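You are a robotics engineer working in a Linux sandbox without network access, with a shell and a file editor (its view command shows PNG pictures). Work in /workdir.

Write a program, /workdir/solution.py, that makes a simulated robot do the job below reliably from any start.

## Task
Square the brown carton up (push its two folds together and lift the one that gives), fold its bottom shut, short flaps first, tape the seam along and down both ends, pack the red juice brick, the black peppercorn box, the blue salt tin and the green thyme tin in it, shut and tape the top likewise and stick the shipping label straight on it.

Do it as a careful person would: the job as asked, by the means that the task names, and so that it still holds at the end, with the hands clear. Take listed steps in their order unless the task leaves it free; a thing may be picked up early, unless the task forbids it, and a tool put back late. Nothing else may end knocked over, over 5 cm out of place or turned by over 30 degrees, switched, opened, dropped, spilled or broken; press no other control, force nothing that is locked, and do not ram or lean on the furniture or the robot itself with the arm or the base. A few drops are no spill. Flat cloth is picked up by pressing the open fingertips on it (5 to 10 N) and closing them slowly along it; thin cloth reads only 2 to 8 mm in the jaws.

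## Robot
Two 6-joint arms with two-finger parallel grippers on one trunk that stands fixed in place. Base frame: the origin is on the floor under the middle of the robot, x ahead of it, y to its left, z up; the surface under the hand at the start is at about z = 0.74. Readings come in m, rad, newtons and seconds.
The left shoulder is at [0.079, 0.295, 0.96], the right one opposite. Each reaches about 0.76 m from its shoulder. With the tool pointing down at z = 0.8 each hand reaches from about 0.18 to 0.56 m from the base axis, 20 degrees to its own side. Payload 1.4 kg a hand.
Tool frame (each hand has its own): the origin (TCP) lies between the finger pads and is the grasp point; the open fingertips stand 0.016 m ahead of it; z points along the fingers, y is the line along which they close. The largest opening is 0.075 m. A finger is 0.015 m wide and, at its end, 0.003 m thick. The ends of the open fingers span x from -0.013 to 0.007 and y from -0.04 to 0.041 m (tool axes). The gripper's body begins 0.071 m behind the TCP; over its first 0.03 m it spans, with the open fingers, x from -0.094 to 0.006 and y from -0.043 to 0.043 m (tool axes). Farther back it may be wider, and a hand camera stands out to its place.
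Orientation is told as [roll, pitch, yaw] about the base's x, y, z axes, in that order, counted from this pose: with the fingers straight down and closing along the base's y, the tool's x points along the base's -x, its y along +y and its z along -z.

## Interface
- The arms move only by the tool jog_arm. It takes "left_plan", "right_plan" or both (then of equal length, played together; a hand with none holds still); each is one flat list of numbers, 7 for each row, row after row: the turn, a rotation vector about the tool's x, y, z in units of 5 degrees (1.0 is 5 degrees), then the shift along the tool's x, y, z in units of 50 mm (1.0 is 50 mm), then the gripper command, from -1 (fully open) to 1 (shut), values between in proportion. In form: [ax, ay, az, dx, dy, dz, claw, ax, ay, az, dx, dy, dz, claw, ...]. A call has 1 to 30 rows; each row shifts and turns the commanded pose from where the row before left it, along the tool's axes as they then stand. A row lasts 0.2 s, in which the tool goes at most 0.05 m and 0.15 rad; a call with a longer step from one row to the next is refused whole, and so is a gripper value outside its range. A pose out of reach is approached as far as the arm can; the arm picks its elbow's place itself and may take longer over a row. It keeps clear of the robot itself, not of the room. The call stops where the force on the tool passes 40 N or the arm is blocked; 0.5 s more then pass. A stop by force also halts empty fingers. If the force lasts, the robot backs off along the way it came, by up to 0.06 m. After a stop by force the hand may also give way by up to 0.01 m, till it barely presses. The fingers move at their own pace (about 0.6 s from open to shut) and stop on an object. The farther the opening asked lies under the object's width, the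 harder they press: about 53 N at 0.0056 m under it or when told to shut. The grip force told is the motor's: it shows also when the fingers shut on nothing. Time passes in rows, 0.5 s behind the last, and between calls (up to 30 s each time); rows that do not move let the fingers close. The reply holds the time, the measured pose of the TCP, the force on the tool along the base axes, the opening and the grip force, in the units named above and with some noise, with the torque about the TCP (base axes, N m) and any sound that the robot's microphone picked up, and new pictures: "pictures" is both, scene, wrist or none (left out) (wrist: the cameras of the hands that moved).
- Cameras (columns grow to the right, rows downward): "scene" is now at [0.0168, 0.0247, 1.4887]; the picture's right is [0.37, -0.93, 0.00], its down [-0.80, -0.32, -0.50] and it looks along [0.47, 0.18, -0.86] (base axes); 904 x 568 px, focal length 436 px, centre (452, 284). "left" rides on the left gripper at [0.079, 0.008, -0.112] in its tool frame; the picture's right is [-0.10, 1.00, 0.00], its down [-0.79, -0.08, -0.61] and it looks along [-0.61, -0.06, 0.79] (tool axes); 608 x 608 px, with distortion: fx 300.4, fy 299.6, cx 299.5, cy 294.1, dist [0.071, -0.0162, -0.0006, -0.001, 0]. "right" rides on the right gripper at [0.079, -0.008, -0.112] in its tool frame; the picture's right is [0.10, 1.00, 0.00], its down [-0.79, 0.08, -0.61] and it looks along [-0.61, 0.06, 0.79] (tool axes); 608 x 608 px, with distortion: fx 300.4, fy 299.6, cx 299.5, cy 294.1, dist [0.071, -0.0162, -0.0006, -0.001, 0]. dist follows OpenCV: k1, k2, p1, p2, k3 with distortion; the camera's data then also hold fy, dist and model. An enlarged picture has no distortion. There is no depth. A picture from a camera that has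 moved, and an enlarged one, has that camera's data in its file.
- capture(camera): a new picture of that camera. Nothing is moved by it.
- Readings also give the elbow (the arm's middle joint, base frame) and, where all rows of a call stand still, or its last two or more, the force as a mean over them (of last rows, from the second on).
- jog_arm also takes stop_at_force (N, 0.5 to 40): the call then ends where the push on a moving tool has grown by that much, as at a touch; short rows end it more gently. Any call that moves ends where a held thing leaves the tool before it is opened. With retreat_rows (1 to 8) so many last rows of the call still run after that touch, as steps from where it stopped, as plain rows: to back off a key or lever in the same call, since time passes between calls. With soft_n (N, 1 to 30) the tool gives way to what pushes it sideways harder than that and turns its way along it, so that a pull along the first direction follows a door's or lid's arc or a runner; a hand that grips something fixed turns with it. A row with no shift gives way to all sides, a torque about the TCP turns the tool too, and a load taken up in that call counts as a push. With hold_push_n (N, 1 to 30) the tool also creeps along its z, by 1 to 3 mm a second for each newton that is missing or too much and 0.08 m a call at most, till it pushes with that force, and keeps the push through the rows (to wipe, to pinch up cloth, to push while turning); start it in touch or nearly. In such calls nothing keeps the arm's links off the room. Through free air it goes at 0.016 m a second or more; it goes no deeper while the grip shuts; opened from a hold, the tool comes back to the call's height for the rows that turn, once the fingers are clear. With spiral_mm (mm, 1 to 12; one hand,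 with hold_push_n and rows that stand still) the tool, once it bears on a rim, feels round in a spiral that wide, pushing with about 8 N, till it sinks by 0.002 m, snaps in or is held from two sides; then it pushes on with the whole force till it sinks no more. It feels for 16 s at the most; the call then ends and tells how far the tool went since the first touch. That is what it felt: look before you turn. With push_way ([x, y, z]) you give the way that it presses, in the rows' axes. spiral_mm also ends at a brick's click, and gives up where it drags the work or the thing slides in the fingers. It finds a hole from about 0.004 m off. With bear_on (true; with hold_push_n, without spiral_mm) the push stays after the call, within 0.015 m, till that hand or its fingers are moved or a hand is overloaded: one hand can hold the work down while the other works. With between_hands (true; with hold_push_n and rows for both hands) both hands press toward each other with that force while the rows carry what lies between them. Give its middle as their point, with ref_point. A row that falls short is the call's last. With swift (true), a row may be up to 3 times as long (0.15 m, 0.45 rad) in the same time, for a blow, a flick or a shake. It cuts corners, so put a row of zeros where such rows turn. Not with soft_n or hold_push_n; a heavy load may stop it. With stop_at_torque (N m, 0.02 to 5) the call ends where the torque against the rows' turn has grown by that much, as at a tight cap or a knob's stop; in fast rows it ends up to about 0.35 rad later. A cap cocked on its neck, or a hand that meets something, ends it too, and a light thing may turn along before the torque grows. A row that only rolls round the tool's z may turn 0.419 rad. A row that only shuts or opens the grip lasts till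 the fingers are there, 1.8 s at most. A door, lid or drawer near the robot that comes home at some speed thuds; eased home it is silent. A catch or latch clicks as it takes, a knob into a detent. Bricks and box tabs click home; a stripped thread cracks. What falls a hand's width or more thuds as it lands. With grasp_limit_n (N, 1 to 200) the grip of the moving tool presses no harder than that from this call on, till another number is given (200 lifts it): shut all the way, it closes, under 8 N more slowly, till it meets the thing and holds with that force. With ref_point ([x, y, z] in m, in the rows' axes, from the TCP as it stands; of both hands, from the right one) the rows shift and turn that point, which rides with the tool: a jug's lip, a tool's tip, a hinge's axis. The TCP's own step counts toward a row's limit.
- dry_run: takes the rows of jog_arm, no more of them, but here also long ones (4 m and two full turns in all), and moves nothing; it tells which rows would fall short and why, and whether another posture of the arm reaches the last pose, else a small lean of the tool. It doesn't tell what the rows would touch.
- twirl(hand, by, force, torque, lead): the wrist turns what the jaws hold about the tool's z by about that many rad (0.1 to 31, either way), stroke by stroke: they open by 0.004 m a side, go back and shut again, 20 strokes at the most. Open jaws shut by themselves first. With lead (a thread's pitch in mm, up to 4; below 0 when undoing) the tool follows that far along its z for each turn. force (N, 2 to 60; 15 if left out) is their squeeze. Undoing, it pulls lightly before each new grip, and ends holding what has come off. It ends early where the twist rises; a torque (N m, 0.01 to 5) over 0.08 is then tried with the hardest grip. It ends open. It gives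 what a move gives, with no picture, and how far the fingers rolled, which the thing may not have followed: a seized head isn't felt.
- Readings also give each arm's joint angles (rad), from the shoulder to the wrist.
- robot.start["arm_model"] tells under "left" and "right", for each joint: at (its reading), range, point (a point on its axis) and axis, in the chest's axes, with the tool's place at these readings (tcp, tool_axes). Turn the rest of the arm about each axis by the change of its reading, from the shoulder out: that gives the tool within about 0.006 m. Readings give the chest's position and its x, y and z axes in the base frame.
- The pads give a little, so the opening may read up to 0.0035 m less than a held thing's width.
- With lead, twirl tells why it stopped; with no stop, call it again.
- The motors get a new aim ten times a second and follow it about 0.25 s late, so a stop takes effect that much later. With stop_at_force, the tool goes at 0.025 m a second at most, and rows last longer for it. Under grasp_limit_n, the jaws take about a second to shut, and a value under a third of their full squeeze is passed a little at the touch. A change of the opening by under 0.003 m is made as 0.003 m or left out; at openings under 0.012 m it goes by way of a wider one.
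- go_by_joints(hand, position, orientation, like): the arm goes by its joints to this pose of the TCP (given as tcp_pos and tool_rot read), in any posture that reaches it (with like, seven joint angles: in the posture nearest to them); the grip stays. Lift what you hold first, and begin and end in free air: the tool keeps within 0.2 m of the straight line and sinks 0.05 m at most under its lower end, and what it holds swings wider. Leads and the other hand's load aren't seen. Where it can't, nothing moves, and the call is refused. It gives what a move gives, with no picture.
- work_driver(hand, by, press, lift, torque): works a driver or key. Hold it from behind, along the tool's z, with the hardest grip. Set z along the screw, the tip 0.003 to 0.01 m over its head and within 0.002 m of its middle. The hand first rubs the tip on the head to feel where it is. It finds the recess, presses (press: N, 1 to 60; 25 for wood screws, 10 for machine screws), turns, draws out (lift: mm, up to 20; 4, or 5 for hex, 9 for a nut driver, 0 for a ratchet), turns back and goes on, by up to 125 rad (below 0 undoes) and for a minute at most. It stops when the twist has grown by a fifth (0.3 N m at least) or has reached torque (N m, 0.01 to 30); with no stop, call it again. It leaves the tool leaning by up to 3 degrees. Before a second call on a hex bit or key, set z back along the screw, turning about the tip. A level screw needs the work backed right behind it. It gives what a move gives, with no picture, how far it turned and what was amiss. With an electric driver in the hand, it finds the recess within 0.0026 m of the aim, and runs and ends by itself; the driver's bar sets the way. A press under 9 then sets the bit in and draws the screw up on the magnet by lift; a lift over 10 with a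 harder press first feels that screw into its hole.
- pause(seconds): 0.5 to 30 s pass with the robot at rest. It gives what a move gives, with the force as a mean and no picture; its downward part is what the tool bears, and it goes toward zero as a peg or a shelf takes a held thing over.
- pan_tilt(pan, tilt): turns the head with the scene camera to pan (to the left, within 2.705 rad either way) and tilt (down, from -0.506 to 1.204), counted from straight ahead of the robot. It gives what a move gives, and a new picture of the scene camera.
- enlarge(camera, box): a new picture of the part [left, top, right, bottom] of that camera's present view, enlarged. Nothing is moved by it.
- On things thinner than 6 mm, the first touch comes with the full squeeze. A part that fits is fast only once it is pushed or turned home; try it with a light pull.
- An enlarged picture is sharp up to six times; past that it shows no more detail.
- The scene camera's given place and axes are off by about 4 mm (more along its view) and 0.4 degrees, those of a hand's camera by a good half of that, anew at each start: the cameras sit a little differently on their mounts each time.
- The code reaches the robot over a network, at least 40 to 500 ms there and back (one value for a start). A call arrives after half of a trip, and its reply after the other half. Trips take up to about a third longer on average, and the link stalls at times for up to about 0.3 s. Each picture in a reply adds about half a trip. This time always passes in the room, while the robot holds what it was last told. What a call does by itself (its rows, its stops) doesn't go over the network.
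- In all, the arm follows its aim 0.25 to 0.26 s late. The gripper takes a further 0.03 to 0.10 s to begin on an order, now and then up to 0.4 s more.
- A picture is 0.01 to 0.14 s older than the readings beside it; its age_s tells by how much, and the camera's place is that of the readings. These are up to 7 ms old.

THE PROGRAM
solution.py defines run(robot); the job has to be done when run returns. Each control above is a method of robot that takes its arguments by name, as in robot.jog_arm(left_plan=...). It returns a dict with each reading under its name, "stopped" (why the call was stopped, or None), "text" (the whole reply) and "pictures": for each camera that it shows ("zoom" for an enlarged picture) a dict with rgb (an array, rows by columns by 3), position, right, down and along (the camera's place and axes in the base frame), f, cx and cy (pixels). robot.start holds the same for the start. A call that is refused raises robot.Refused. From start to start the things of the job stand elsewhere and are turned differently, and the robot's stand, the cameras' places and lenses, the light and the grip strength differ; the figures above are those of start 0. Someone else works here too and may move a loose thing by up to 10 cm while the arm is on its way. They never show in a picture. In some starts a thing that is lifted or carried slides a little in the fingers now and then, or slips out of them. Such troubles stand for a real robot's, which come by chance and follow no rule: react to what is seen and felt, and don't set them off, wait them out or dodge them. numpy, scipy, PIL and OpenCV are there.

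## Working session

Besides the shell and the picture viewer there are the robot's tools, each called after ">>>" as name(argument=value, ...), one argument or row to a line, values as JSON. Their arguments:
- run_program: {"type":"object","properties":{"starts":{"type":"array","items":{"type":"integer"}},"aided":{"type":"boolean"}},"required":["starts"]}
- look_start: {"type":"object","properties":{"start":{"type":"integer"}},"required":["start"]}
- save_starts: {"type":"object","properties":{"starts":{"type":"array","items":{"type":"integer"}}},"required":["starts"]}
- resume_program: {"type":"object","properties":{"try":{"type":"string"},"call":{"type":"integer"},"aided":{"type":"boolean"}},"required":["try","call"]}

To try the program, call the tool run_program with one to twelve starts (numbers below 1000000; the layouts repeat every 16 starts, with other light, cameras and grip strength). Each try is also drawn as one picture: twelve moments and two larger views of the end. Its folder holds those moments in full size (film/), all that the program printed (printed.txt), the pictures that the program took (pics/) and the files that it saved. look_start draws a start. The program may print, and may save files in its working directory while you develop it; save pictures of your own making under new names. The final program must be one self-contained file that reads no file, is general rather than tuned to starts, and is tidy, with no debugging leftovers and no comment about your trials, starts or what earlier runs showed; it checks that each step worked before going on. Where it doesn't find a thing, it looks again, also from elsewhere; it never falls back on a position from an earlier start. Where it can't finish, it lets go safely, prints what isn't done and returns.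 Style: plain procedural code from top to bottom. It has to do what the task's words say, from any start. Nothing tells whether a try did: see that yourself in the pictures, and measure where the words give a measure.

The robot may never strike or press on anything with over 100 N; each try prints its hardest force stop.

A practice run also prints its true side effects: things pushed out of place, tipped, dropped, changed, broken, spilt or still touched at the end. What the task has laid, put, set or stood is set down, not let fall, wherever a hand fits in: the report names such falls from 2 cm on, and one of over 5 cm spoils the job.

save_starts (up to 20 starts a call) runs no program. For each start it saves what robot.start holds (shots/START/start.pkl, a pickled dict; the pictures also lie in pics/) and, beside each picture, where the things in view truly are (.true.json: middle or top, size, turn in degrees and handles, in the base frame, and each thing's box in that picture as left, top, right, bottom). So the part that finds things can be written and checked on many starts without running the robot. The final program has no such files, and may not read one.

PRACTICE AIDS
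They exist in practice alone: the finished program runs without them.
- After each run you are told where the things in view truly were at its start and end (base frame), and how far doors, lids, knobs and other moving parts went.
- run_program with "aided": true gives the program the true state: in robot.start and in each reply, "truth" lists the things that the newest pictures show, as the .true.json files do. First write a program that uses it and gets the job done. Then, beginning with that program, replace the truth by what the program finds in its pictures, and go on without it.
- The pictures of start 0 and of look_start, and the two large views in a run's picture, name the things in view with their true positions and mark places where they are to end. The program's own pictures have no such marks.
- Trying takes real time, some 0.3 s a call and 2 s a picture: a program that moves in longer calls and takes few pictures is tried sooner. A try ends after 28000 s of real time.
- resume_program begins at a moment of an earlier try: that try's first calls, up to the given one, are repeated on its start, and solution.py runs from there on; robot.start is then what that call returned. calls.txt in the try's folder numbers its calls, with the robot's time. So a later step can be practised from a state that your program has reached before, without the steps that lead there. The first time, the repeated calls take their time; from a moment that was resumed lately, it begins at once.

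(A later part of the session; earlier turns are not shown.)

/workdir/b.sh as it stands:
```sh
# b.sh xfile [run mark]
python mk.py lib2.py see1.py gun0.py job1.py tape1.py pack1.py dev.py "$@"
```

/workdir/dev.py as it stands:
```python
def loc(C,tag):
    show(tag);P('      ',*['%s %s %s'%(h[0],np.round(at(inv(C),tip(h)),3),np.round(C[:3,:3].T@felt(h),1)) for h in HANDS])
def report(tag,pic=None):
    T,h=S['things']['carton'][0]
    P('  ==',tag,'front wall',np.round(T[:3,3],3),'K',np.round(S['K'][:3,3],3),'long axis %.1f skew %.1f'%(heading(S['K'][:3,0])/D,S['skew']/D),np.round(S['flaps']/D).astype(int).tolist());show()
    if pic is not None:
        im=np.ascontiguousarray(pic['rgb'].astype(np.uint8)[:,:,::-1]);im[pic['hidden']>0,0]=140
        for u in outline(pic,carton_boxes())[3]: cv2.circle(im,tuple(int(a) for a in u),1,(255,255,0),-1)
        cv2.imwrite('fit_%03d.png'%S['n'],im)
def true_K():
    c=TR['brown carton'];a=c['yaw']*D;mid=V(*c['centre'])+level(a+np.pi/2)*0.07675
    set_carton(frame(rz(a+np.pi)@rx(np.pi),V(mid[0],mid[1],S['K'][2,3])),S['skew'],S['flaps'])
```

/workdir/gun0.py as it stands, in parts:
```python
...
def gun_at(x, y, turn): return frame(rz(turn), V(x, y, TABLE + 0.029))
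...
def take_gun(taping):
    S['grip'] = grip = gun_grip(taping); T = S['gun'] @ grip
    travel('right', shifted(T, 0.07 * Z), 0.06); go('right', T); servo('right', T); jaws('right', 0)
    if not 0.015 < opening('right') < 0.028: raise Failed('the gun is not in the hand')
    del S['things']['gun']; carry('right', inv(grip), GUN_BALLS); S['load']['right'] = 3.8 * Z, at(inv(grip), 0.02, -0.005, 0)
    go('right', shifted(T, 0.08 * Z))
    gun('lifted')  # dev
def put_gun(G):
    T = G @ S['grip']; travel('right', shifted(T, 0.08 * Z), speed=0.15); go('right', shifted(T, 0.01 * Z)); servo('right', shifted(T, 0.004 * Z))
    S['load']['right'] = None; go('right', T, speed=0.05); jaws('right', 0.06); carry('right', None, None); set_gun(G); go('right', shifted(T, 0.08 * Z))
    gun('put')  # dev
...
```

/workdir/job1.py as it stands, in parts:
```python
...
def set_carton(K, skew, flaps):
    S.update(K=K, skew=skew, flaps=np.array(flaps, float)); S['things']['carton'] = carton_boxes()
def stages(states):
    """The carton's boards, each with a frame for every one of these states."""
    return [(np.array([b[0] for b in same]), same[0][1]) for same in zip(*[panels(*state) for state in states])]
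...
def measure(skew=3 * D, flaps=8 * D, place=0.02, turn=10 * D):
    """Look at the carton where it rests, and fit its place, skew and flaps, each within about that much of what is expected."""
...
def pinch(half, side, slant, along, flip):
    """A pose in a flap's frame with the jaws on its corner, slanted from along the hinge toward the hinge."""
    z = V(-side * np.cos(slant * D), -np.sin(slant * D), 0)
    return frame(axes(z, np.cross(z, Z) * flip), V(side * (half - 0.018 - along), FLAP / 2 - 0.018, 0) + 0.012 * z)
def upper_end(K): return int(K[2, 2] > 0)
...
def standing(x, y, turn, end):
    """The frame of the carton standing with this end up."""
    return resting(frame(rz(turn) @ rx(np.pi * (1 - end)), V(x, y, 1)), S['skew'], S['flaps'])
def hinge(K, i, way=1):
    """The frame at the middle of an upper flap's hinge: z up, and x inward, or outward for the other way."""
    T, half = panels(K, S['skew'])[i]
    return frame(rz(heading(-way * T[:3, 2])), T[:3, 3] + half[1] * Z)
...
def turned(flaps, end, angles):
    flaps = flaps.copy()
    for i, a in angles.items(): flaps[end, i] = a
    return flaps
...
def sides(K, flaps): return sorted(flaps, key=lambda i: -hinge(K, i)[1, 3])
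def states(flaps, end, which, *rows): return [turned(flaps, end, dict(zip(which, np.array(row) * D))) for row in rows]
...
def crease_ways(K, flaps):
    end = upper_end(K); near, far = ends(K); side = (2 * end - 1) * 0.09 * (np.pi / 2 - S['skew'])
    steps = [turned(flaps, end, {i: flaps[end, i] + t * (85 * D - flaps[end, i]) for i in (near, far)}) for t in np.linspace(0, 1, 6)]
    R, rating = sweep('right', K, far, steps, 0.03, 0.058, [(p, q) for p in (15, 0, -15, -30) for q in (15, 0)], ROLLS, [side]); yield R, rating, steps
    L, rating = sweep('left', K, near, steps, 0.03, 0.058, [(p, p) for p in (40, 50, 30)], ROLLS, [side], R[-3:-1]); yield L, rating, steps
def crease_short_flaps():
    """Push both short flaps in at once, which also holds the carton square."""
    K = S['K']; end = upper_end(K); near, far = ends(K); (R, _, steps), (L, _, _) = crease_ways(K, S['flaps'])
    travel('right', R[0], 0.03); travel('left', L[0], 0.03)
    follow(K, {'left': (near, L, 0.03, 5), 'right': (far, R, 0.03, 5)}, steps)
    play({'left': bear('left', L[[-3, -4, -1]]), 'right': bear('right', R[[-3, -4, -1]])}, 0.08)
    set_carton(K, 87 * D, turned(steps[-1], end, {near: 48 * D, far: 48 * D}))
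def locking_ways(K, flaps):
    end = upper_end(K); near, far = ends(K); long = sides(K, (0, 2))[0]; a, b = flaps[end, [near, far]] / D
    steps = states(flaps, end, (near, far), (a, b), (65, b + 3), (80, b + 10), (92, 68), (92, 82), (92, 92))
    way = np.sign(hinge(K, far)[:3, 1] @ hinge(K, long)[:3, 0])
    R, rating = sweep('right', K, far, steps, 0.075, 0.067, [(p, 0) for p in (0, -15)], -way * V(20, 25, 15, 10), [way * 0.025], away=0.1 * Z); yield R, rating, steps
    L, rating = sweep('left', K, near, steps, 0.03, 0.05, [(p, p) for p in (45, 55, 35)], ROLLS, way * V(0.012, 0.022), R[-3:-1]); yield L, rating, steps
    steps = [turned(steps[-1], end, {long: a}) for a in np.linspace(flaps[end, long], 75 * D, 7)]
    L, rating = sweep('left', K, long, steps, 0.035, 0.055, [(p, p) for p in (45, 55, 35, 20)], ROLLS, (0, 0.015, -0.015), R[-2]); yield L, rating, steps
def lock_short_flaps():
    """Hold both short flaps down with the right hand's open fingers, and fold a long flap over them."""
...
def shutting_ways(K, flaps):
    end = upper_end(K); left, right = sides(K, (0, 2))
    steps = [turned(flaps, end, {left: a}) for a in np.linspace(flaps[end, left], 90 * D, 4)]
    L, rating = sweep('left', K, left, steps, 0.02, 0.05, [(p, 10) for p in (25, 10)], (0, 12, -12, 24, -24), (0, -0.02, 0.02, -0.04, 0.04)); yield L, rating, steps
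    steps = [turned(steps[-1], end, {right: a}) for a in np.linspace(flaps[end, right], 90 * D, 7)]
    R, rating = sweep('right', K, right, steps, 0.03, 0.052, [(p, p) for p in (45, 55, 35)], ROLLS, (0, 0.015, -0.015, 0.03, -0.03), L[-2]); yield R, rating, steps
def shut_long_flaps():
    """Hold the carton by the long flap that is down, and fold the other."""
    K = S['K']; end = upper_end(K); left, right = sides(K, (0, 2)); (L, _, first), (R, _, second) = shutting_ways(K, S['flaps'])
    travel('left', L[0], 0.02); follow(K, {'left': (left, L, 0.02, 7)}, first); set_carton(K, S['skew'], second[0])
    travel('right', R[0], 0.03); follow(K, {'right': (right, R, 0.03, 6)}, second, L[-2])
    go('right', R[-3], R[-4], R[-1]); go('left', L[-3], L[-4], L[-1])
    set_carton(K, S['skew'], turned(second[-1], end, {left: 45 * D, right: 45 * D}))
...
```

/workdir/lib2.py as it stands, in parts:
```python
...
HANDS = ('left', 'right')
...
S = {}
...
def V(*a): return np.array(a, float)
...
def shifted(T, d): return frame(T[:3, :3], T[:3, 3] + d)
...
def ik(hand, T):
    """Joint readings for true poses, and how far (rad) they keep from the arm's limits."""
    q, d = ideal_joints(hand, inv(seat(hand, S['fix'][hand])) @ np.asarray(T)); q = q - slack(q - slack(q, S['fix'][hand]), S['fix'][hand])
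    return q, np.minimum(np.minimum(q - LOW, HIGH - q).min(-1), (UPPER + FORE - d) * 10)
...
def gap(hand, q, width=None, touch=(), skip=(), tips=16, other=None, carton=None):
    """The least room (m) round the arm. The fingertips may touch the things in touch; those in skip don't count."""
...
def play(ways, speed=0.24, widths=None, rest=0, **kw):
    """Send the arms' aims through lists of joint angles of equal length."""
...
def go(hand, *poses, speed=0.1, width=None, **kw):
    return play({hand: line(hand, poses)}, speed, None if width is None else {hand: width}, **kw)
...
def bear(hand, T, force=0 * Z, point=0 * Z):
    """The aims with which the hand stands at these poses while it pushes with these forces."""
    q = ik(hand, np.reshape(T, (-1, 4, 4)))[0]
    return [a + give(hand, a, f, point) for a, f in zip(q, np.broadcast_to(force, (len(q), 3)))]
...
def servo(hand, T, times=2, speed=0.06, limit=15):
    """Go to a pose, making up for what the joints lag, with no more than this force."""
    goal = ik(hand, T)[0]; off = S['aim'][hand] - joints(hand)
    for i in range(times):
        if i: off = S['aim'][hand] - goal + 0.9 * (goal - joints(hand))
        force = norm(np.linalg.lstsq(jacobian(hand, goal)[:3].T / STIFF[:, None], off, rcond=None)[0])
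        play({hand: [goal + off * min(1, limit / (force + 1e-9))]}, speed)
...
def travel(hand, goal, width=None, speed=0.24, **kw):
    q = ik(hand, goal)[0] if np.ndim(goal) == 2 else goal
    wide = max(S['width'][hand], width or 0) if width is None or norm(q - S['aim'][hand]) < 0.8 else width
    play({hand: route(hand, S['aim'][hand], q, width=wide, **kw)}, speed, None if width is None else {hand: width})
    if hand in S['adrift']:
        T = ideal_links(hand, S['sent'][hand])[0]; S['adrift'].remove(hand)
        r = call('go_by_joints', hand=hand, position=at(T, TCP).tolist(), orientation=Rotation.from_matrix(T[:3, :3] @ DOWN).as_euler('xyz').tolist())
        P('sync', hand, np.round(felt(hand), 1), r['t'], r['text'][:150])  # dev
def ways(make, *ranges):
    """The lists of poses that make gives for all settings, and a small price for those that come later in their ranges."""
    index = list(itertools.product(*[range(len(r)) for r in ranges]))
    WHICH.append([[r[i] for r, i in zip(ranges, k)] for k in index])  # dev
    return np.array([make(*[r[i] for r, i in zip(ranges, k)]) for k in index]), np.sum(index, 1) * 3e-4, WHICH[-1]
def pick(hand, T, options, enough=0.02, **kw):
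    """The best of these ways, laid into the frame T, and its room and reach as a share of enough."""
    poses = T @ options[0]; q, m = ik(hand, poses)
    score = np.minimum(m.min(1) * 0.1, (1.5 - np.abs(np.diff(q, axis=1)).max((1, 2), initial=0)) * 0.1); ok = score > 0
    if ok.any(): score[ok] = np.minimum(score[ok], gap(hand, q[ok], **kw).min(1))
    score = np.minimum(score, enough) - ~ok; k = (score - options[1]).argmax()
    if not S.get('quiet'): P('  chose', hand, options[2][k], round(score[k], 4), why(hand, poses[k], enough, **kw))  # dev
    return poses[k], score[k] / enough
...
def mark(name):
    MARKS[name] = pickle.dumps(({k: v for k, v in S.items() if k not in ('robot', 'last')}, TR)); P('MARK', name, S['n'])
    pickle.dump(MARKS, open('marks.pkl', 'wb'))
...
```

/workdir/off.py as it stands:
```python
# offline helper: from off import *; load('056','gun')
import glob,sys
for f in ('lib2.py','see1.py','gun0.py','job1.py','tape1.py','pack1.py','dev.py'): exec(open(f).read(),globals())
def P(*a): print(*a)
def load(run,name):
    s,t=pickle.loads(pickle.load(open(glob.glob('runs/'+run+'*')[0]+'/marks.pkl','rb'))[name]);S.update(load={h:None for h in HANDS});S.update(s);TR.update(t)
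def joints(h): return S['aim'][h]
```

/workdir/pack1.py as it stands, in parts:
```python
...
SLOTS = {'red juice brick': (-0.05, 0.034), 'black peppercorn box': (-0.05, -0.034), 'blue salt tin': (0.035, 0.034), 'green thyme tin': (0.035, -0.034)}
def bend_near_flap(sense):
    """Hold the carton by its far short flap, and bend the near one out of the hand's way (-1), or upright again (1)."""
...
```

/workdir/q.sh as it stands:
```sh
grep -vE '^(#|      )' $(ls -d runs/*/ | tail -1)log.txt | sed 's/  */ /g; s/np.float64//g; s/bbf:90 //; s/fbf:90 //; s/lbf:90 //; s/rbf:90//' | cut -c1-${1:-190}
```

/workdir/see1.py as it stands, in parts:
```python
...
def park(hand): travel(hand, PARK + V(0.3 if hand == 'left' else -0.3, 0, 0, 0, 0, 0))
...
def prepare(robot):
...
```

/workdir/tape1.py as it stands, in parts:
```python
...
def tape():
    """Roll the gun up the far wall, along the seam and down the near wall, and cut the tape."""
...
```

```bash
cd /workdir; grep -vE '^#' runs/056*/log.txt | sed 's/  */ /g; s/np.float64//g' | cut -c1-170 | head -90
```

```text
 chose right [(0, 0), (-20.0), (0.025), 90] 0.008 {}
 chose left [(45, 45), 0, (0.012), -90] 0.008 {}
 chose left [(55, 55), 15, 0, -90] 0.0007 {'arm': ((0.001), 6)}
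 T fold ([0.393, -0.071, 0.869], -15.0, 90) bbf:-42 lbf:57 lw:87 rbf:53 rw:87
 l [ 0.062 0.013 -0.088] [-1.4 -0.7 1. ] r [-0.018 -0.024 -0.09 ] [ 0.2 0.2 -0.6]
 T fold ([0.392, -0.073, 0.869], -17.0, 90) bbf:-42 lbf:65 lw:86 rbf:64 rw:86
 l [ 0.055 0.013 -0.079] [-3.4 -1.3 3.9] r [-0.011 -0.026 -0.081] [ 1.2 0.2 -0.7]
 T fold ([0.393, -0.075, 0.869], -17.0, 90) bbf:-42 lbf:81 lw:87 rbf:71 rw:87
 l [ 0.051 0.012 -0.068] [-4.1 -1.7 6.8] r [-0.008 -0.026 -0.075] [ 1. 0.2 -0.3]
 T fold ([0.393, -0.075, 0.869], -17.0, 90) bbf:-42 lbf:103 lw:87 rbf:78 rw:87
 l [ 0.051 0.013 -0.053] [-1.1 -0.8 5.1] r [-0.005 -0.025 -0.067] [1. 0.4 0.4]
 T fold ([0.393, -0.075, 0.869], -17.0, 90) bbf:-42 lbf:103 lw:87 rbf:86 rw:87
 l [ 0.051 0.013 -0.053] [-1.1 -0.9 5.1] r [-0.004 -0.025 -0.057] [0.6 1. 2.5]
 T fold ([0.393, -0.075, 0.869], -17.0, 90) bbf:-42 lbf:103 lw:87 rbf:95 rw:87
 l [ 0.051 0.013 -0.053] [-1.3 -0.9 5.2] r [-0.004 -0.025 -0.047] [0.4 1.1 3. ]
 T held ([0.393, -0.074, 0.869], -17.0, 90) bbf:-42 lbf:97 lw:88 rbf:98 rw:88
 l [ 0.086 0.011 -0.123] [ 2.8 1.5 -2.7] r [-0.003 -0.026 -0.043] [0.5 0.5 5.4]
 T fold ([0.393, -0.074, 0.869], -17.0, 90) bbf:-42 lbf:97 lw:88 rbf:98 rw:88
 l [-0.004 0.105 -0.104] [-0.5 -0.4 -0.8] r [-0.003 -0.025 -0.042] [0.5 1.1 5.3]
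 T fold ([0.393, -0.073, 0.869], -17.0, 90) bbf:-25 lbf:98 lw:88 rbf:99 rw:88
 l [-0.002 0.089 -0.115] [-0.4 -2.1 -1.1] r [-0.003 -0.024 -0.042] [0.6 2.9 5.1]
 T fold ([0.393, -0.073, 0.869], -16.0, 90) lbf:97 lw:87 rbf:98 rw:87
 l [-0.001 0.067 -0.121] [-0.8 -3.4 -0.4] r [-0.003 -0.017 -0.043] [0.4 3.9 4.7]
 T fold ([0.393, -0.073, 0.869], -16.0, 90) bbf:22 lbf:97 lw:87 rbf:98 rw:87
 l [-0.001 0.048 -0.118] [-0.2 -2.6 0.9] r [-0.003 -0.016 -0.043] [0.4 3.6 4.6]
 T fold ([0.393, -0.073, 0.869], -16.0, 90) bbf:38 lbf:97 lw:87 rbf:98 rw:87
 l [-0. 0.035 -0.11 ] [-0.7 -3.7 2.7] r [-0.003 -0.016 -0.043] [0.4 2.9 4.6]
 T fold ([0.393, -0.075, 0.869], -16.0, 90) bbf:48 lbf:97 lw:87 rbf:98 rw:87
 l [-0. 0.027 -0.103] [-1.6 -5.3 5.8] r [-0.003 -0.018 -0.043] [0.5 2. 4.7]
 T fold ([0.392, -0.077, 0.869], -16.0, 90) bbf:60 ftf:3 lbf:97 lw:87 rbf:99 rw:87
 l [-0.001 0.02 -0.094] [-2.4 -5.7 8.1] r [-0.003 -0.021 -0.042] [0.4 0.8 4.8]
 T over ([0.393, -0.076, 0.869], -16.0, 90) bbf:90 lbf:90 lw:87 rbf:90 rw:87
 l [-0.002 0.014 -0.069] [-0.9 -1.4 8.6] r [-0. -0.393 -0.272] [-0.4 -0.1 -0.1]
 == measured 0.83 front wall [ 0.395 -0.08 0.869] K [ 0.42 -0.008 0.869] long axis 163.5 skew 87.5 [[-2, 81, 43, 83], [2, -1, 0, -15]]
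 T ([0.393, -0.079, 0.869], -17.0, 90) bbf:44 lbf:84
MARK locked 196
 chose left [(25, 10), 24, 0, -90] 0.008 {}
 chose right [(55, 55), 15, -0.03, 90] 0.0075 {'arm': ((0.007), 7)}
 T fold ([0.392, -0.083, 0.869], -17.0, 90) bbf:45 lbf:84 lw:87 rbf:89 rw:87
 l [-0.002 0.035 -0.103] [-1.4 -1.6 3.3] r [-0.006 -0.384 -0.272] [-0.3 0. -0.2]
 T fold ([0.392, -0.083, 0.869], -17.0, 90) bbf:61 lbf:86 lw:87 rbf:89 rw:87
 l [-0.001 0.023 -0.086] [-0.4 -1.2 3.4] r [-0.006 -0.384 -0.272] [-0.2 0. -0.2]
 T fold ([0.392, -0.083, 0.869], -17.0, 90) bbf:76 lbf:88 lw:87 rbf:89 rw:87
 l [-0.001 0.017 -0.071] [ 0. -0.5 5. ] r [-0.006 -0.384 -0.272] [-0.2 0. -0.2]
 T fold ([0.392, -0.082, 0.869], -17.0, 90) bbf:90 lbf:90 lw:87 rbf:90 rw:87
 l [-0.001 0.016 -0.057] [-0.4 0.3 7.4] r [-0.006 -0.384 -0.272] [-0.2 0. -0.2]
 T fold ([0.392, -0.082, 0.869], -17.0, 90) bbf:90 lbf:90 lw:87 rbf:90 rw:87
 l [-0.001 0.015 -0.057] [-0.3 -0.8 7.4] r [-0.027 -0.071 -0.126] [1. 2. 1.]
 T fold ([0.392, -0.081, 0.869], -17.0, 90) bbf:90 fbf:9 lbf:90 lw:87 rbf:90 rw:87
 l [-0. 0.015 -0.058] [-0.5 -2.6 7.6] r [-0.026 -0.061 -0.121] [0.8 5. 1.8]
 T fold ([0.393, -0.079, 0.869], -17.0, 90) bbf:90 btf:3 fbf:17 lbf:90 lw:87 rbf:90 rw:87
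 l [ 0. 0.016 -0.057] [-0.5 -4.3 7.5] r [-0.026 -0.053 -0.112] [0.3 8.5 3.3]
 T fold ([0.393, -0.079, 0.869], -17.0, 90) bbf:90 btf:4 fbf:33 lbf:90 lw:87 rbf:90 rw:87
 l [ 0. 0.017 -0.057] [-0.5 -4.4 7.6] r [-0.027 -0.04 -0.106] [0.6 8.2 4.8]
 T fold ([0.393, -0.078, 0.869], -17.0, 90) bbf:90 btf:4 fbf:48 lbf:90 lw:87 rbf:90 rw:87
 l [-0. 0.018 -0.057] [-0.5 -3.4 7.6] r [-0.027 -0.031 -0.097] [0.3 7.7 6.1]
 T fold ([0.393, -0.078, 0.869], -17.0, 90) bbf:90 btf:4 fbf:67 lbf:90 lw:87 rbf:90 rw:87
 l [-0. 0.019 -0.057] [-0.3 -2.1 7.6] r [-0.028 -0.023 -0.085] [0.5 5. 6.5]
 T fold ([0.393, -0.078, 0.869], -17.0, 90) bbf:90 btf:4 fbf:84 lbf:90 lw:87 rbf:90 rw:87
 l [-0.001 0.021 -0.057] [-0.3 -0.7 7.6] r [-0.028 -0.02 -0.072] [0.4 3.6 6.9]
 == measured 0.86 front wall [ 0.395 -0.082 0.869] K [ 0.42 -0.009 0.869] long axis 163.2 skew 87.6 [[42, 85, 52, 79], [1, -1, 2, -32]]
 T ([0.393, -0.081, 0.869], -17.0, 90) bbf:53 fbf:42 lbf:88
MARK shut 215
 gun taken off (array([ 8., -2., -1.]), 9.0, 0) | model 10 1 beta 0 roller [ 0.699 -0.304 0.767] F [ 5.9 -0.1 -6.3] o 0.0218
 gun lifted off (array([ 9., -1., -4.]), 9.0, 3) | model 10 4 beta 1 roller [ 0.69 -0.306 0.812] F [-4.3 0.3 7.3] o 0.0218
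 gun down off (array([ 8., 2., -1.]), 87.0, 1) | model 88 0 beta 0 roller [ 0.496 -0.141 0.771] F [-0.3 0.6 1.2] o 0.0218
 gun let go off (array([ 7., 3., -2.]), 87.0, 0) | model 88 1 beta 0 roller [ 0.497 -0.138 0.772] F [-0.5 -0.1 1.2] o 0.0599
 T ([0.393, -0.081, 0.869], -17.0, 90) bbf:53 fbf:42 lbf:88
 gun taken off (array([-1., 2., 2.]), 86.0, 0) | model 87 0 beta 0 roller [ 0.497 -0.132 0.768] F [-0.1 -0. 0.2] o 0.0218
 gun lifted off (array([-1., 2., 0.]), 87.0, 3) | model 87 3 beta 2 roller [ 0.491 -0.138 0.82 ] F [-1.1 -2.9 3.8] o 0.0218
 T ([0.393, -0.081, 0.869], -17.0, 90) 
MARK gun 236
```

```bash
cd /workdir; grep -vE '^#' runs/076*/log.txt | sed 's/  */ /g; s/np.float64//g; s/bbf:90 //; s/fbf:90 //; s/lbf:90 //; s/rbf:90//' | cut -c1-170 | head -100; cat x15.py x12.py x10.py
```

```text
 chose right [1, 120, 0.06, 1] 0.012 {}
 chose left [(55, 40), 0, -0.02, 90] 0.008 {}
 T fold ([0.464, 0.068, 0.795], -20.0, 90) ltf:-54 lw:87  rw:87
 l [0.151 0.024 0.1 ] [-10.2 -0.9 -5.5] r [-0.112 -0.001 0.092] [ 1.7 0.6 -5.5]
 T fold ([0.464, 0.068, 0.795], -20.0, 90) ltf:-34 lw:87  rw:87
 l [0.133 0.023 0.119] [-5.3 0.1 -3.6] r [-0.111 0. 0.092] [ 3.2 0.6 -5.5]
 T fold ([0.464, 0.068, 0.795], -20.0, 90) ltf:-20 lw:87  rw:87
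 l [0.116 0.022 0.128] [-1.4 -0. -1.4] r [-0.109 0. 0.092] [ 5.2 0.5 -5.7]
 T fold ([0.464, 0.068, 0.795], -20.0, 90) ltf:-11 lw:87  rw:87
 l [0.105 0.022 0.132] [-3. -0.5 -2.2] r [-0.109 0. 0.091] [ 5.5 0.6 -5.6]
 T fold ([0.464, 0.068, 0.795], -20.0, 90) lw:87  rw:87
 l [0.09 0.021 0.133] [-3.6 -0.3 -2.9] r [-0.109 -0. 0.092] [ 5.6 0.5 -5.7]
 T fold ([0.464, 0.068, 0.795], -20.0, 90) ltf:10 lw:87  rw:87
 l [0.076 0.021 0.132] [-3.5 -0.5 -3.9] r [-0.109 0. 0.092] [ 5.5 0.5 -5.6]
 T fold ([0.464, 0.068, 0.795], -20.0, 90) ltf:22 lw:87  rw:87
 l [0.065 0.021 0.12 ] [-2.8 -0.3 -3.6] r [-0.109 -0. 0.091] [ 5. 0.5 -5.6]
 T fold ([0.464, 0.068, 0.795], -20.0, 90) ltf:32 lw:87  rw:87
 l [0.06 0.02 0.102] [-2.8 -0.8 -3.2] r [-0.109 0. 0.092] [ 4.4 0.5 -5.6]
 T fold ([0.464, 0.068, 0.795], -20.0, 90) ltf:46 lw:87  rw:87
 l [0.051 0.02 0.094] [-2.9 -0.5 -5. ] r [-0.11 -0. 0.091] [ 3.5 0.4 -5.6]
 == measured 0.87 front wall [0.465 0.068 0.796] K [ 0.442 -0.005 0.796] long axis 160.3 skew 87.7 [[90, 89, 89, 90], [1, 0, 1, 1]]
 T ([0.464, 0.068, 0.795], -20.0, 90) 
MARK unspread 463
 chose right [(-15, 0), -30, (0.0035843398683072358), 90] 0.008 {}
 chose left [(40, 40), -15, (0.0035843398683072358), 90] 0.008 {}
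 T fold ([0.464, 0.068, 0.795], -20.0, 90) ltf:6 lw:87  rtf:12 rw:87
 l [ 0.098 -0.004 0.12 ] [-3.2 0.3 -2.5] r [-0.112 -0. 0.118] [ 2.2 -0. -1.6]
 T fold ([0.462, 0.07, 0.795], -20.0, 90) ltf:19 lw:87  rtf:29 rw:87
 l [ 0.079 -0.005 0.119] [-3.8 0.3 -2.7] r [-0.088 0. 0.109] [ 4. 0.1 -1.4]
 T fold ([0.455, 0.069, 0.795], -24.0, 90) ltf:43 lw:88  rtf:54 rw:87
 l [ 0.067 -0.007 0.105] [-3.9 -0.1 -2.6] r [-0.057 0.008 0.09 ] [ 4. -0.2 -2. ]
 T fold ([0.455, 0.069, 0.795], -24.0, 90) ltf:57 lw:87  rtf:62 rw:87
 l [ 0.057 -0.007 0.093] [-4.4 -0.1 -4.7] r [-0.052 0.008 0.083] [ 4. -0.3 -3.3]
 T fold ([0.455, 0.069, 0.795], -24.0, 90) ltf:73 lw:87  rtf:73 rw:87
 l [ 0.05 -0.006 0.078] [-4.8 0.3 -6.7] r [-0.046 0.009 0.071] [ 3.5 -0.7 -4.2]
 T fold ([0.455, 0.069, 0.795], -24.0, 90) ltf:81 lw:87  rtf:87 rw:87
 l [ 0.048 -0.005 0.069] [ -9.7 0.4 -12.5] r [-0.043 0.009 0.056] [ 2.6 -0.8 -4.6]
 == measured 0.86 front wall [0.456 0.069 0.796] K [ 0.428 -0.003 0.796] long axis 156.4 skew 87.7 [[90, 89, 89, 90], [1, 48, 0, 49]]
 T ([0.455, 0.069, 0.795], -24.0, 90) 
MARK creased2 476
 chose right [(0, 0), (-20.0), (0.025), 90] 0.008 {}
 chose left [(45, 45), 0, (0.022), 90] 0.008 {}
 chose left [(55, 55), 15, 0, -90] 0.0058 {'arm': ((0.006), 5)}
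 T fold ([0.455, 0.069, 0.795], -24.0, 90) ltf:44 lw:87  rtf:52 rw:87
 l [ 0.069 -0.023 0.09 ] [-4.2 -0.7 -3.1] r [-0.02 0.029 0.091] [ 0.4 -0.1 0.1]
 T fold ([0.455, 0.069, 0.795], -24.0, 90) ltf:62 lw:87 rtf:60 rw:87
 l [ 0.06 -0.023 0.079] [-5.7 -0.9 -5.2] r [-0.013 0.03 0.084] [ 1.5 0.3 -0.3]
 T fold ([0.455, 0.069, 0.795], -24.0, 90) ltf:81 lw:87 rtf:68 rw:87
 l [ 0.056 -0.024 0.066] [-5.3 -1. -7. ] r [-0.01 0.03 0.076] [ 1.1 0.2 -0.1]
 T fold ([0.455, 0.069, 0.795], -24.0, 90) ltf:89 lw:88 rtf:76 rw:87
 l [ 0.055 -0.023 0.061] [ -7.9 -1.7 -10. ] r [-0.006 0.03 0.067] [ 1.1 0.2 -0.1]
 T fold ([0.455, 0.069, 0.795], -24.0, 90) ltf:89 lw:88  rtf:89 rw:87
 l [ 0.055 -0.023 0.061] [-7.4 -1.7 -9.8] r [-0.004 0.03 0.053] [ 0.9 0.3 -0.5]
 T fold ([0.455, 0.069, 0.795], -24.0, 90) ltf:92 lw:87  rtf:93 rw:87
 l [ 0.053 -0.019 0.059] [-6. -2.1 -8.3] r [-0.005 0.03 0.047] [ 0.2 -0.6 -3. ]
 T held ([0.455, 0.069, 0.795], -24.0, 90) ltf:94 lw:87  rtf:96 rw:87
 l [ 0.089 -0.024 0.123] [2.2 0.4 2.3] r [-0.004 0.031 0.044] [ 0.1 0.1 -5.5]
 T fold ([0.455, 0.069, 0.795], -24.0, 90) ftf:2 ltf:96 lw:87  rtf:98 rw:87
 l [ 0.004 -0.068 0.117] [-0.4 0.5 0.6] r [-0.004 0.03 0.042] [ 0.4 -0.6 -4.7]
 T fold ([0.455, 0.069, 0.795], -24.0, 90) ftf:8 ltf:96 lw:87  rtf:98 rw:87
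 l [ 0.005 -0.061 0.116] [-0.9 3.9 -0.9] r [-0.004 0.03 0.042] [ 0.5 -2.3 -4.5]
 T fold ([0.455, 0.068, 0.795], -24.0, 90) ftf:15 ltf:96 lw:87  rtf:98 rw:87
 l [ 0.003 -0.054 0.114] [-1. 7. -2.8] r [-0.004 0.028 0.043] [ 0.3 -3.7 -4.6]
 T fold ([0.44, 0.057, 0.795], -19.0, 90) ftf:14 ltf:97 lw:87  rtf:98 rw:87
 l [ 0.004 -0.041 0.105] [-0.6 5.5 -2.4] r [-0.004 0.029 0.042] [ 0.5 -3.3 -4.5]
 T fold ([0.44, 0.056, 0.795], -19.0, 90) ftf:15 ltf:97 lw:87  rtf:98 rw:87
 l [ 0.004 -0.04 0.104] [-3. 8.4 -5.7] r [-0.004 0.03 0.042] [ 0.5 -2.5 -4.4]
 T fold ([0.44, 0.048, 0.795], -20.0, 90) ftf:15 ltf:97 lw:87  rtf:98 rw:87
 l [ 0. -0.032 0.103] [-1.9 7.9 -7.4] r [-0.004 0.033 0.041] [ 0.7 -2.2 -4.6]
 T fold ([0.441, 0.044, 0.795], -21.0, 90) ftf:14 ltf:97 lw:87  rtf:98 rw:88
 l [-0.002 -0.03 0.103] [-2.9 9. -9.9] r [-0.004 0.036 0.041] [ 0.8 -1.6 -4.8]
 T over ([0.442, 0.033, 0.795], -25.0, 90) ftf:13 ltf:88 lw:88  rtf:68 rw:87
 l [-0.007 -0.022 0.101] [ -2.9 7.3 -14.6] r [-0.049 0.385 0.346] [ 0.2 -0.2 -0.2]
 == measured 0.48 front wall [0.447 0.045 0.796] K [ 0.417 -0.025 0.796] long axis 154.3 skew 87.4 [[90, 89, 89, 90], [22, 86, 0, 86]]
 T ([0.438, 0.027, 0.795], -26.0, 90) rtf:58
MARK locked2 504
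 chose left [(25, 10), 12, 0, -90] 0.008 {}
 chose right [(55, 55), 0, -0.03, 90] 0.0078 {'arm': ((0.008), 5)}
 T fold ([0.439, 0.013, 0.795], -32.0, 90) ftf:6 ltf:87 lw:88  rtf:58 rw:88
 l [-0. -0.052 0.111] [ 0.3 1.6 -2.1] r [-0.063 0.359 0.346] [ 0.3 -0.2 -0.1]
 T fold ([0.425, -0.007, 0.795], -29.0, 90) ftf:7 ltf:87 lw:88  rtf:58 rw:88
 l [ 0.004 -0.028 0.103] [-0.3 1.7 -4.5] r [-0.063 0.359 0.346] [ 0.4 -0.2 -0.1]
 T fold ([0.411, -0.016, 0.795], -23.0, 90) ftf:5 ltf:87 lw:88  rtf:58 rw:88
 l [ 0.01 -0.017 0.075] [-0.4 1.3 -4.1] r [-0.063 0.359 0.346] [ 0.4 -0.2 -0.1]
 T fold ([0.411, -0.016, 0.795], -23.0, 90) ftf:5 ltf:87 lw:88  rtf:58 rw:88
 l [ 0.014 -0.025 0.041] [-0.3 0.5 -3.1] r [-0.063 0.359 0.346] [ 0.4 -0.2 -0.1]
 T fold ([0.411, -0.016, 0.795], -23.0, 90) ftf:6 ltf:87 lw:88  rtf:58 rw:88
 l [ 0.015 -0.024 0.041] [-0.3 1.1 -3. ] r [-0.033 0.068 0.124] [ 0.2 -0.5 -1.3]
 T fold ([0.406, -0.024, 0.795], -23.0, 90) ftf:7 ltf:87 lw:88  rtf:58 rw:88
 l [ 0.016 -0.012 0.039] [ 0.2 1.2 -1.7] r [-0.03 0.053 0.118] [ 0.1 0.6 -0.1]
 T fold ([0.403, -0.028, 0.795], -23.0, 90) ftf:6 ltf:87 lw:88  rtf:58 rw:88
 l [ 0.017 -0.006 0.039] [-0. 1.7 -1.7] r [-0.028 0.041 0.109] [-0. 0.3 -0.3]
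 T fold ([0.403, -0.028, 0.795], -23.0, 90) ftf:6 ltf:87 lw:88  rtf:65 rw:88
 l [ 0.017 -0.006 0.04 ] [ 0. 1.6 -1.8] r [-0.028 0.033 0.095] [-0.1 -0.7 -1.3]
 T fold ([0.403, -0.028, 0.795], -23.0, 90) ftf:6 ltf:87 lw:88  rtf:78 rw:88
 l [ 0.017 -0.007 0.039] [-0. 0.4 -1.7] r [-0.027 0.027 0.079] [ 0. -0.2 -1.2]
 T fold ([0.403, -0.028, 0.795], -23.0, 90) ftf:6 ltf:87 lw:88  rtf:89 rw:88
 l [ 0.016 -0.01 0.038] [ 0. -0.2 -1.5] r [-0.029 0.024 0.064] [ 0.2 0.3 -1.7]
 T fold ([0.403, -0.028, 0.795], -23.0, 90) ftf:4 ltf:87 lw:88  rtf:93 rw:88
 l [ 0.016 -0.017 0.037] [ 0.2 -0.6 -1.4] r [-0.032 0.02 0.059] [ 0.5 -0.5 -3.6]
def run(robot):
    st=prepare(robot)
    if st=='upright':
        bend_near_flap(-1);park('left');park('right');measure(1*D,V(3,25,3,3)*D);mark('spread');st='spread'
    if st=='spread':
        for n in SLOTS: pack(n)
        park('left');measure(1*D,5*D);mark('packed')
def run(robot):
    st=prepare(robot)
    if st=='taped':
        tip_over();park('left');park('right');measure(1*D,8*D);mark('tipped');st='tipped'
    if st=='tipped':
        c=list(itertools.product((0.43,0.46),(0,0.02,-0.02),(163,155,-17,-25)))
        park(move_carton([standing(x,y,t*D,1) for x,y,t in c],[abs(x-0.43)+abs(y)+0.003*((163-t)%180) for x,y,t in c],1));measure(1*D,8*D);mark('upright')
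def float_to(H,p,tilt,hold,F=0*Z,n=5,tol=V(0.004,0.006,0.003)):
    for i in range(n):
        press_roller(H,p,tilt,F,hold);e=p-roller(H)
        if (np.abs(e)<tol).all(): break
        J=H[:3,:3].T@jacobian('right',joints('right'),at(inv(S['grip']),ROLLER))[:3];F=F+0.8*np.linalg.solve(J/STIFF@J.T,e)
    return F
def run(robot):
    st=prepare(robot);K=S['K'];H=seam(K);A=H[:3,:3];grip=S['grip']
    if st=='held':
        hold=S['hold'],16;p=V(-END-0.012,0,-0.045)
        travel('right',H@gun_pose(p-0.03*X,3),speed=0.15);servo('right',H@gun_pose(p-0.012*X,3));gun('near')
        press_roller(H,p,3,6*X,hold)
        roll(H,X,0.008*Z,lambda p:3,hold,lambda p,s:p[2]>-0.017,6);S['wall']=w=roller(H)[0];mark('wall');st='wall'
    if st=='wall':
        hold=S['hold'],16;w=S['wall']
        press_roller(H,roller(H),3,0.5*X+2*Z,hold)
        F=float_to(H,V(w,0,0.016),3,hold,1.2*Z,tol=V(0.01,0.01,0.003))
        F=float_to(H,V(w+0.016,0,0.013),3,hold,F+0.7*X)
        press_roller(H,V(w+0.016,0,0.008),3,-6*Z+0.3*X,hold);assert roller(H)[2]>0
        roll(H,-Z,0.012*X,lambda p:3,hold,lambda p,s:p[0]>-0.05,6)
        gun('half');mark('half');st='half'
    if st=='half':
        press_roller(H,roller(H),3,-8*Z,(S['hold'],10));w=S['wall']+2*END+0.024
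        go('left',S['hold'],shifted(S['hold'],A@V(0.02,0,0.06)));loc(H,'left off')
        (up,T),rating=side_hold(K,H);travel('left',up,0.07);scene(K[:3,3],0.2);go('left',T);push('left',T,-14*Z);hold=T,14;loc(H,'side')
        tilt=lambda p:np.interp(p[0],(-0.04,END-0.02),(3,50))
        roll(H,-Z,0.012*X,tilt,hold,lambda p,s:p[0]>w-0.035,6);S['hold']=T;mark('edge');st='edge'
    if st=='edge':
        hold=S['hold'],14;w=S['wall']+2*END+0.024;z=roller(H)[2]
        F=float_to(H,V(w-0.002,0,z-0.002),55,hold,0.5*X);F=float_to(H,V(w-0.002,0,z-0.024),55,hold,-1*Z)
        press_roller(H,V(w-0.005,0,z-0.024),55,-6*X,hold)
        roll(H,-X,-0.008*Z,lambda p:55,hold,lambda p,s:p[2]<-0.05,6);gun('end');mark('end');st='end'
    if st=='end':
        hold=S['hold'],14;p=roller(H)
        for t in (48,42,36,30):
            press_roller(H,p,t,-4*X,hold);gun(t)
        for d in (0.01,0.04): press_roller(H,p+d*X,30,0*X,hold)
        mark('cut')
        go('left',shifted(pose('left'),0.06*Z));park('left');go('right',shifted(pose('right'),0.12*Z));put(frame(rz(88*D),V(0.44,-0.28,0.769)));park('right')
        scene(K[:3,3],0.16);peek('right',at(H,-END,0,-0.02),A@V(1,0,-0.3),0.25)
```

```bash
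cd /workdir; cat >> pack1.py <<'EOF'
def spreading_ways(K, flaps):
    end = upper_end(K); first = flaps[end, [0, 2]] / D; other = None
    steps = states(flaps, end, (0, 2), *np.linspace(first, (-85, -85), 7), (-62, -62), (-42, -42))
    moving = stages([(K, S['skew'], f) for f in [steps[0], *steps, steps[-1]]])
    for hand, i in zip(HANDS, sides(K, (0, 2))):
        k = 4 + 4 * end + i; F, half = moving[k]
        def way(*how):
            T = pinch(half[0], *how); back = shifted(T, -0.05 * T[:3, 2])
            return [back] + [T] * len(steps) + [back]
        W, rating = pick(hand, F, ways(way, (1, -1), (90, 75, 60, 45, 30), (half[0] - 0.018, 0.07), (1, -1)), 0.012, width=0.03, carton=moving[:k] + moving[k + 1:], skip=['arm'] * (other is None), other=other)
        other = ik(hand, W[:3])[0]; yield W, rating, steps
def spread_long_flaps():
    """Pinch both long flaps and bend them outward, which softens their creases and clears the way."""
    K = S['K']; end = upper_end(K); long = dict(zip(HANDS, sides(K, (0, 2)))); (L, _, steps), (R, _, _) = spreading_ways(K, S['flaps']); W = dict(zip(HANDS, (L, R)))
    for hand in HANDS: travel(hand, W[hand][0], 0.04)
    for hand in HANDS: go(hand, W[hand][1], speed=0.06); servo(hand, W[hand][1])
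    play({hand: [S['aim'][hand]] for hand in HANDS}, widths=dict.fromkeys(HANDS, 0))
    loc(K, 'pinched')  # dev
    for k, (f, force) in enumerate(zip(steps[1:], (5, 6, 6, 6, 6, 6, 2, 0))):
        play({hand: bear(hand, W[hand][k + 2], hinge(K, i, -1)[:3, :3] @ V(np.cos(f[end, i]), 0, np.sin(f[end, i])) * force) for hand, i in long.items()}, 0.08)
        loc(K, 'spread')  # dev
    play({hand: [S['aim'][hand]] for hand in HANDS}, widths=dict.fromkeys(HANDS, 0.03))
    play({hand: bear(hand, W[hand][-1]) for hand in HANDS}, 0.08); set_carton(K, S['skew'], steps[-1])
EOF
cat > t10.py <<'EOF'
from off import *
load('072','upright')
print(S['K'],S['flaps']/D)
for W,r,s in spreading_ways(S['K'],S['flaps']): print(r)
f=s[-1]
for W,r,s in crease_ways(S['K'],f): print(r)
f=turned(f,1,{1:48*D,3:48*D})
for W,r,s in locking_ways(S['K'],f): print(r)
f=turned(f,1,{1:88*D,3:88*D,sides(S['K'],(0,2))[0]:40*D})
for W,r,s in shutting_ways(S['K'],f): print(r)
EOF
python t10.py
```

```text
[[-0.9464 -0.323   0.      0.4303]
 [ 0.323  -0.9464  0.     -0.0046]
 [ 0.      0.      1.      0.7957]
 [ 0.      0.      0.      1.    ]] [[89.9857 89.1948 89.263  89.936 ]
 [ 0.8836 -0.9151  7.8247 -0.4684]]
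  chose left [1, 60, np.float64(0.08399999999999999), -1] 0.012 {}
1.0
  chose right [-1, 90, 0.07, 1] -1.015 {'reach': ((-0.15), 0, [0.5, 0.9, 0.7, 1.7, -0.0, 0.9]), 'arm': ((-0.003), 0)}
-84.58155519977234
  chose right [(0, 0), -30, np.float64(0.002826780362702026), 90] 0.008 {}
1.0
  chose left [(40, 40), 0, np.float64(0.002826780362702026), 90] 0.008 {}
1.0
  chose right [(0, 0), np.float64(-20.0), np.float64(0.025), 90] 0.008 {}
1.0
  chose left [(45, 45), 0, np.float64(0.012), 90] 0.008 {}
1.0
  chose left [(55, 55), 15, 0, -90] 0.005 {'arm': ((0.005), 6)}
0.6249199519557357
  chose left [(25, 10), 12, 0, -90] 0.008 {}
1.0
  chose right [(55, 55), 0, -0.03, 90] 0.0069 {'arm': ((0.007), 6)}
0.8565050108801905
```

```bash
cd /workdir; cat > t10.py <<'EOF'
from off import *
load('072','upright')
K=S['K'];flaps=S['flaps'];end=1
first = flaps[end, [0, 2]] / D
steps = states(flaps, end, (0, 2), *np.linspace(first, (-85, -85), 7), (-62, -62), (-42, -42))
moving = stages([(K, S['skew'], f) for f in [steps[0], *steps, steps[-1]]])
for hand,i in zip(HANDS,sides(K,(0,2))):
  F,half=moving[8+i]
  for side in (1,-1):
    for sl in (90,75,60,45,30):
      for flip in (1,-1):
        T=pinch(half[0],side,sl,0.084,flip);back=shifted(T,-0.05*T[:3,2]);W=F@np.array([back]+[T]*len(steps)+[back])
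        q,m=ik(hand,W)
        if m.min()>-0.5: print(hand,side,sl,flip,np.round(m,2),np.round(q[m.argmin()],2),np.round(np.abs(np.diff(q,axis=0)).max(),2),np.round(gap(hand,q,width=0.03,carton=moving[:8+i]+moving[9+i:],skip=['arm']).min(),3))
EOF
python t10.py
```

```text
left 1 75 -1 [0.27 0.43 0.52 0.58 0.62 0.53 0.28 0.05 0.43 0.62 0.43] [-0.02  1.31  0.87  1.48 -1.48  0.46] 0.54 -0.015
left 1 60 -1 [0.77 0.89 0.98 1.07 0.82 0.57 0.34 0.17 0.47 0.82 0.78] [-0.    0.95  1.9  -0.85 -1.36 -1.19] 0.98 0.039
left 1 45 -1 [1.06 1.12 1.05 0.99 0.92 0.7  0.53 0.24 0.63 0.92 0.86] [-0.01  0.94  2.12 -1.3  -1.1  -1.41] 0.77 0.022
left 1 30 -1 [ 0.71  0.82  0.77  0.72  0.69  0.63  0.32 -0.01  0.51  0.69  0.54] [-0.06  0.93  2.3  -1.55 -0.8  -1.48] 0.53 0.019
right 1 90 1 [-0.22  0.08  0.46  0.78  0.91  0.65  0.4   0.07  0.52  0.86  0.82] [ 0.53  0.94  0.52  1.76 -0.03  0.86] 1.3 0.035
right 1 90 -1 [-0.07 -0.07 -0.16 -0.23 -0.27 -0.26 -0.12 -0.39 -0.21 -0.28 -0.39] [ 0.22 -0.14  2.35  0.46  0.66 -2.45] 1.48 0.024
right 1 75 1 [-0.47 -0.33  0.17  0.47  0.72  0.52  0.26  0.01  0.39  0.71  0.55] [0.44 1.16 0.24 2.   0.15 0.77] 0.8 0.015
right -1 90 1 [-0.22  0.08  0.46  0.78  0.91  0.65  0.4   0.07  0.52  0.86  0.82] [ 0.53  0.94  0.52  1.76 -0.03  0.86] 1.3 0.035
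right -1 90 -1 [-0.07 -0.07 -0.16 -0.23 -0.27 -0.26 -0.12 -0.39 -0.21 -0.28 -0.39] [ 0.22 -0.14  2.35  0.46  0.66 -2.45] 1.48 0.024
right -1 75 1 [ 0.14  0.34  0.71  1.05  0.79  0.56  0.41 -0.28  0.47  0.74  0.73] [-0.01  0.87  2.64 -1.81  1.01  1.42] 1.2 0.045
```

```bash
cd /workdir; python - <<'EOF'
s=open('pack1.py').read()
s=s.replace("(-85, -85), 7), (-62, -62), (-42, -42))","(-80, -80), 7), (-58, -58), (-38, -38))").replace("T = pinch(half[0], *how); back = shifted(T, -0.05 * T[:3, 2])\n            return [back] + [T] * len(steps) + [back]","T = pinch(half[0], *how); back = shifted(T, -0.045 * T[:3, 2])\n            return [back] + [T] * len(steps) + [back]").replace("(90, 75, 60, 45, 30), (half","(90, 83, 76, 68, 60, 52, 45), (half")
open('pack1.py','w').write(s)
EOF
cat > t10.py <<'EOF'
from off import *
load('072','upright')
for x,y,t in ((0.43,0,163),(0.41,0,155),(0.45,0.02,155),(0.43,-0.02,165),(0.46,0,163)):
  K=standing(x,y,t*D,1);print(x,y,t)
  for W,r,s in spreading_ways(K,S['flaps']): pass
EOF
python t10.py
cat > x16.py <<'EOF'
def run(robot):
    st=prepare(robot);T=lambda *a:V([0.1]*4,a)*D
    if st=='packed':
        for n in SLOTS: del S['things'][n]
        set_carton(S['K'],S['skew'],turned(S['flaps'],1,{0:0,2:0}))
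        spread_long_flaps();park('left');park('right');measure(1*D,T(8,5,8,2));mark('wide');st='wide'
    if st=='wide':
        bend_near_flap(1);park('left');park('right');measure(1*D,T(5,2,5,2));mark('unspread');st='unspread'
    if st=='unspread':
        crease_short_flaps();park('left');park('right');measure(1*D,T(3,12,3,12));mark('creased2');st='creased2'
    if st=='creased2':
        lock_short_flaps();park('left');f=np.full(4,1.);f[sides(S['K'],(0,2))[0]]=10;measure(1*D,T(*f));mark('locked2');st='locked2'
    if st=='locked2':
        shut_long_flaps();park('left');park('right');measure(1*D,T(8,1,8,1));mark('shut2');st='shut2'
    if st=='shut2':
        take_gun(1);P('whole',tape());park('left');put_gun(gun_at(0.535,-0.269,72*D));park('right');measure(1*D,1*D);mark('taped2')
EOF
sh b.sh x16.py 074 packed
```

```text
0.43 0 163
  chose left [1, 76, np.float64(0.08399999999999999), -1] 0.012 {}
  chose right [-1, 76, 0.07, 1] -0.03 {'reach': ((0.02), 7, [0.0, 0.7, 2.7, -1.5, 1.0, 1.3]), 'arm': ((-0.03), 0)}
0.41 0 155
  chose left [1, 68, np.float64(0.08399999999999999), -1] 0.0119 {'reach': ((0.12), 7, [-0.0, 1.1, 1.2, 1.0, -1.4, 0.2])}
  chose right [-1, 90, 0.07, 1] -1.0036 {'reach': ((-0.04), 0, [0.6, 0.7, 1.0, 1.6, -0.0, 1.0]), 'arm': ((-0.026), 0)}
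0.45 0.02 155
  chose left [1, 60, np.float64(0.08399999999999999), -1] 0.012 {}
  chose right [-1, 76, np.float64(0.08399999999999999), 1] -1.0102 {'reach': ((-0.1), 7, [0.1, 0.7, 2.7, -1.6, 0.8, 1.4]), 'arm': ((-0.029), 0)}
0.43 -0.02 165
  chose left [1, 76, np.float64(0.08399999999999999), -1] 0.012 {}
  chose right [-1, 76, 0.07, 1] -0.0342 {'arm': ((-0.034), 0)}
0.46 0 163
  chose left [1, 76, np.float64(0.08399999999999999), -1] 0.012 {}
  chose right [-1, 68, np.float64(0.08399999999999999), 1] -0.0178 {'reach': ((0.01), 7, [0.0, 0.7, 2.6, -1.5, 0.9, 1.3]), 'arm': ((-0.018), 0)}
runs/074_start6 call 440
```

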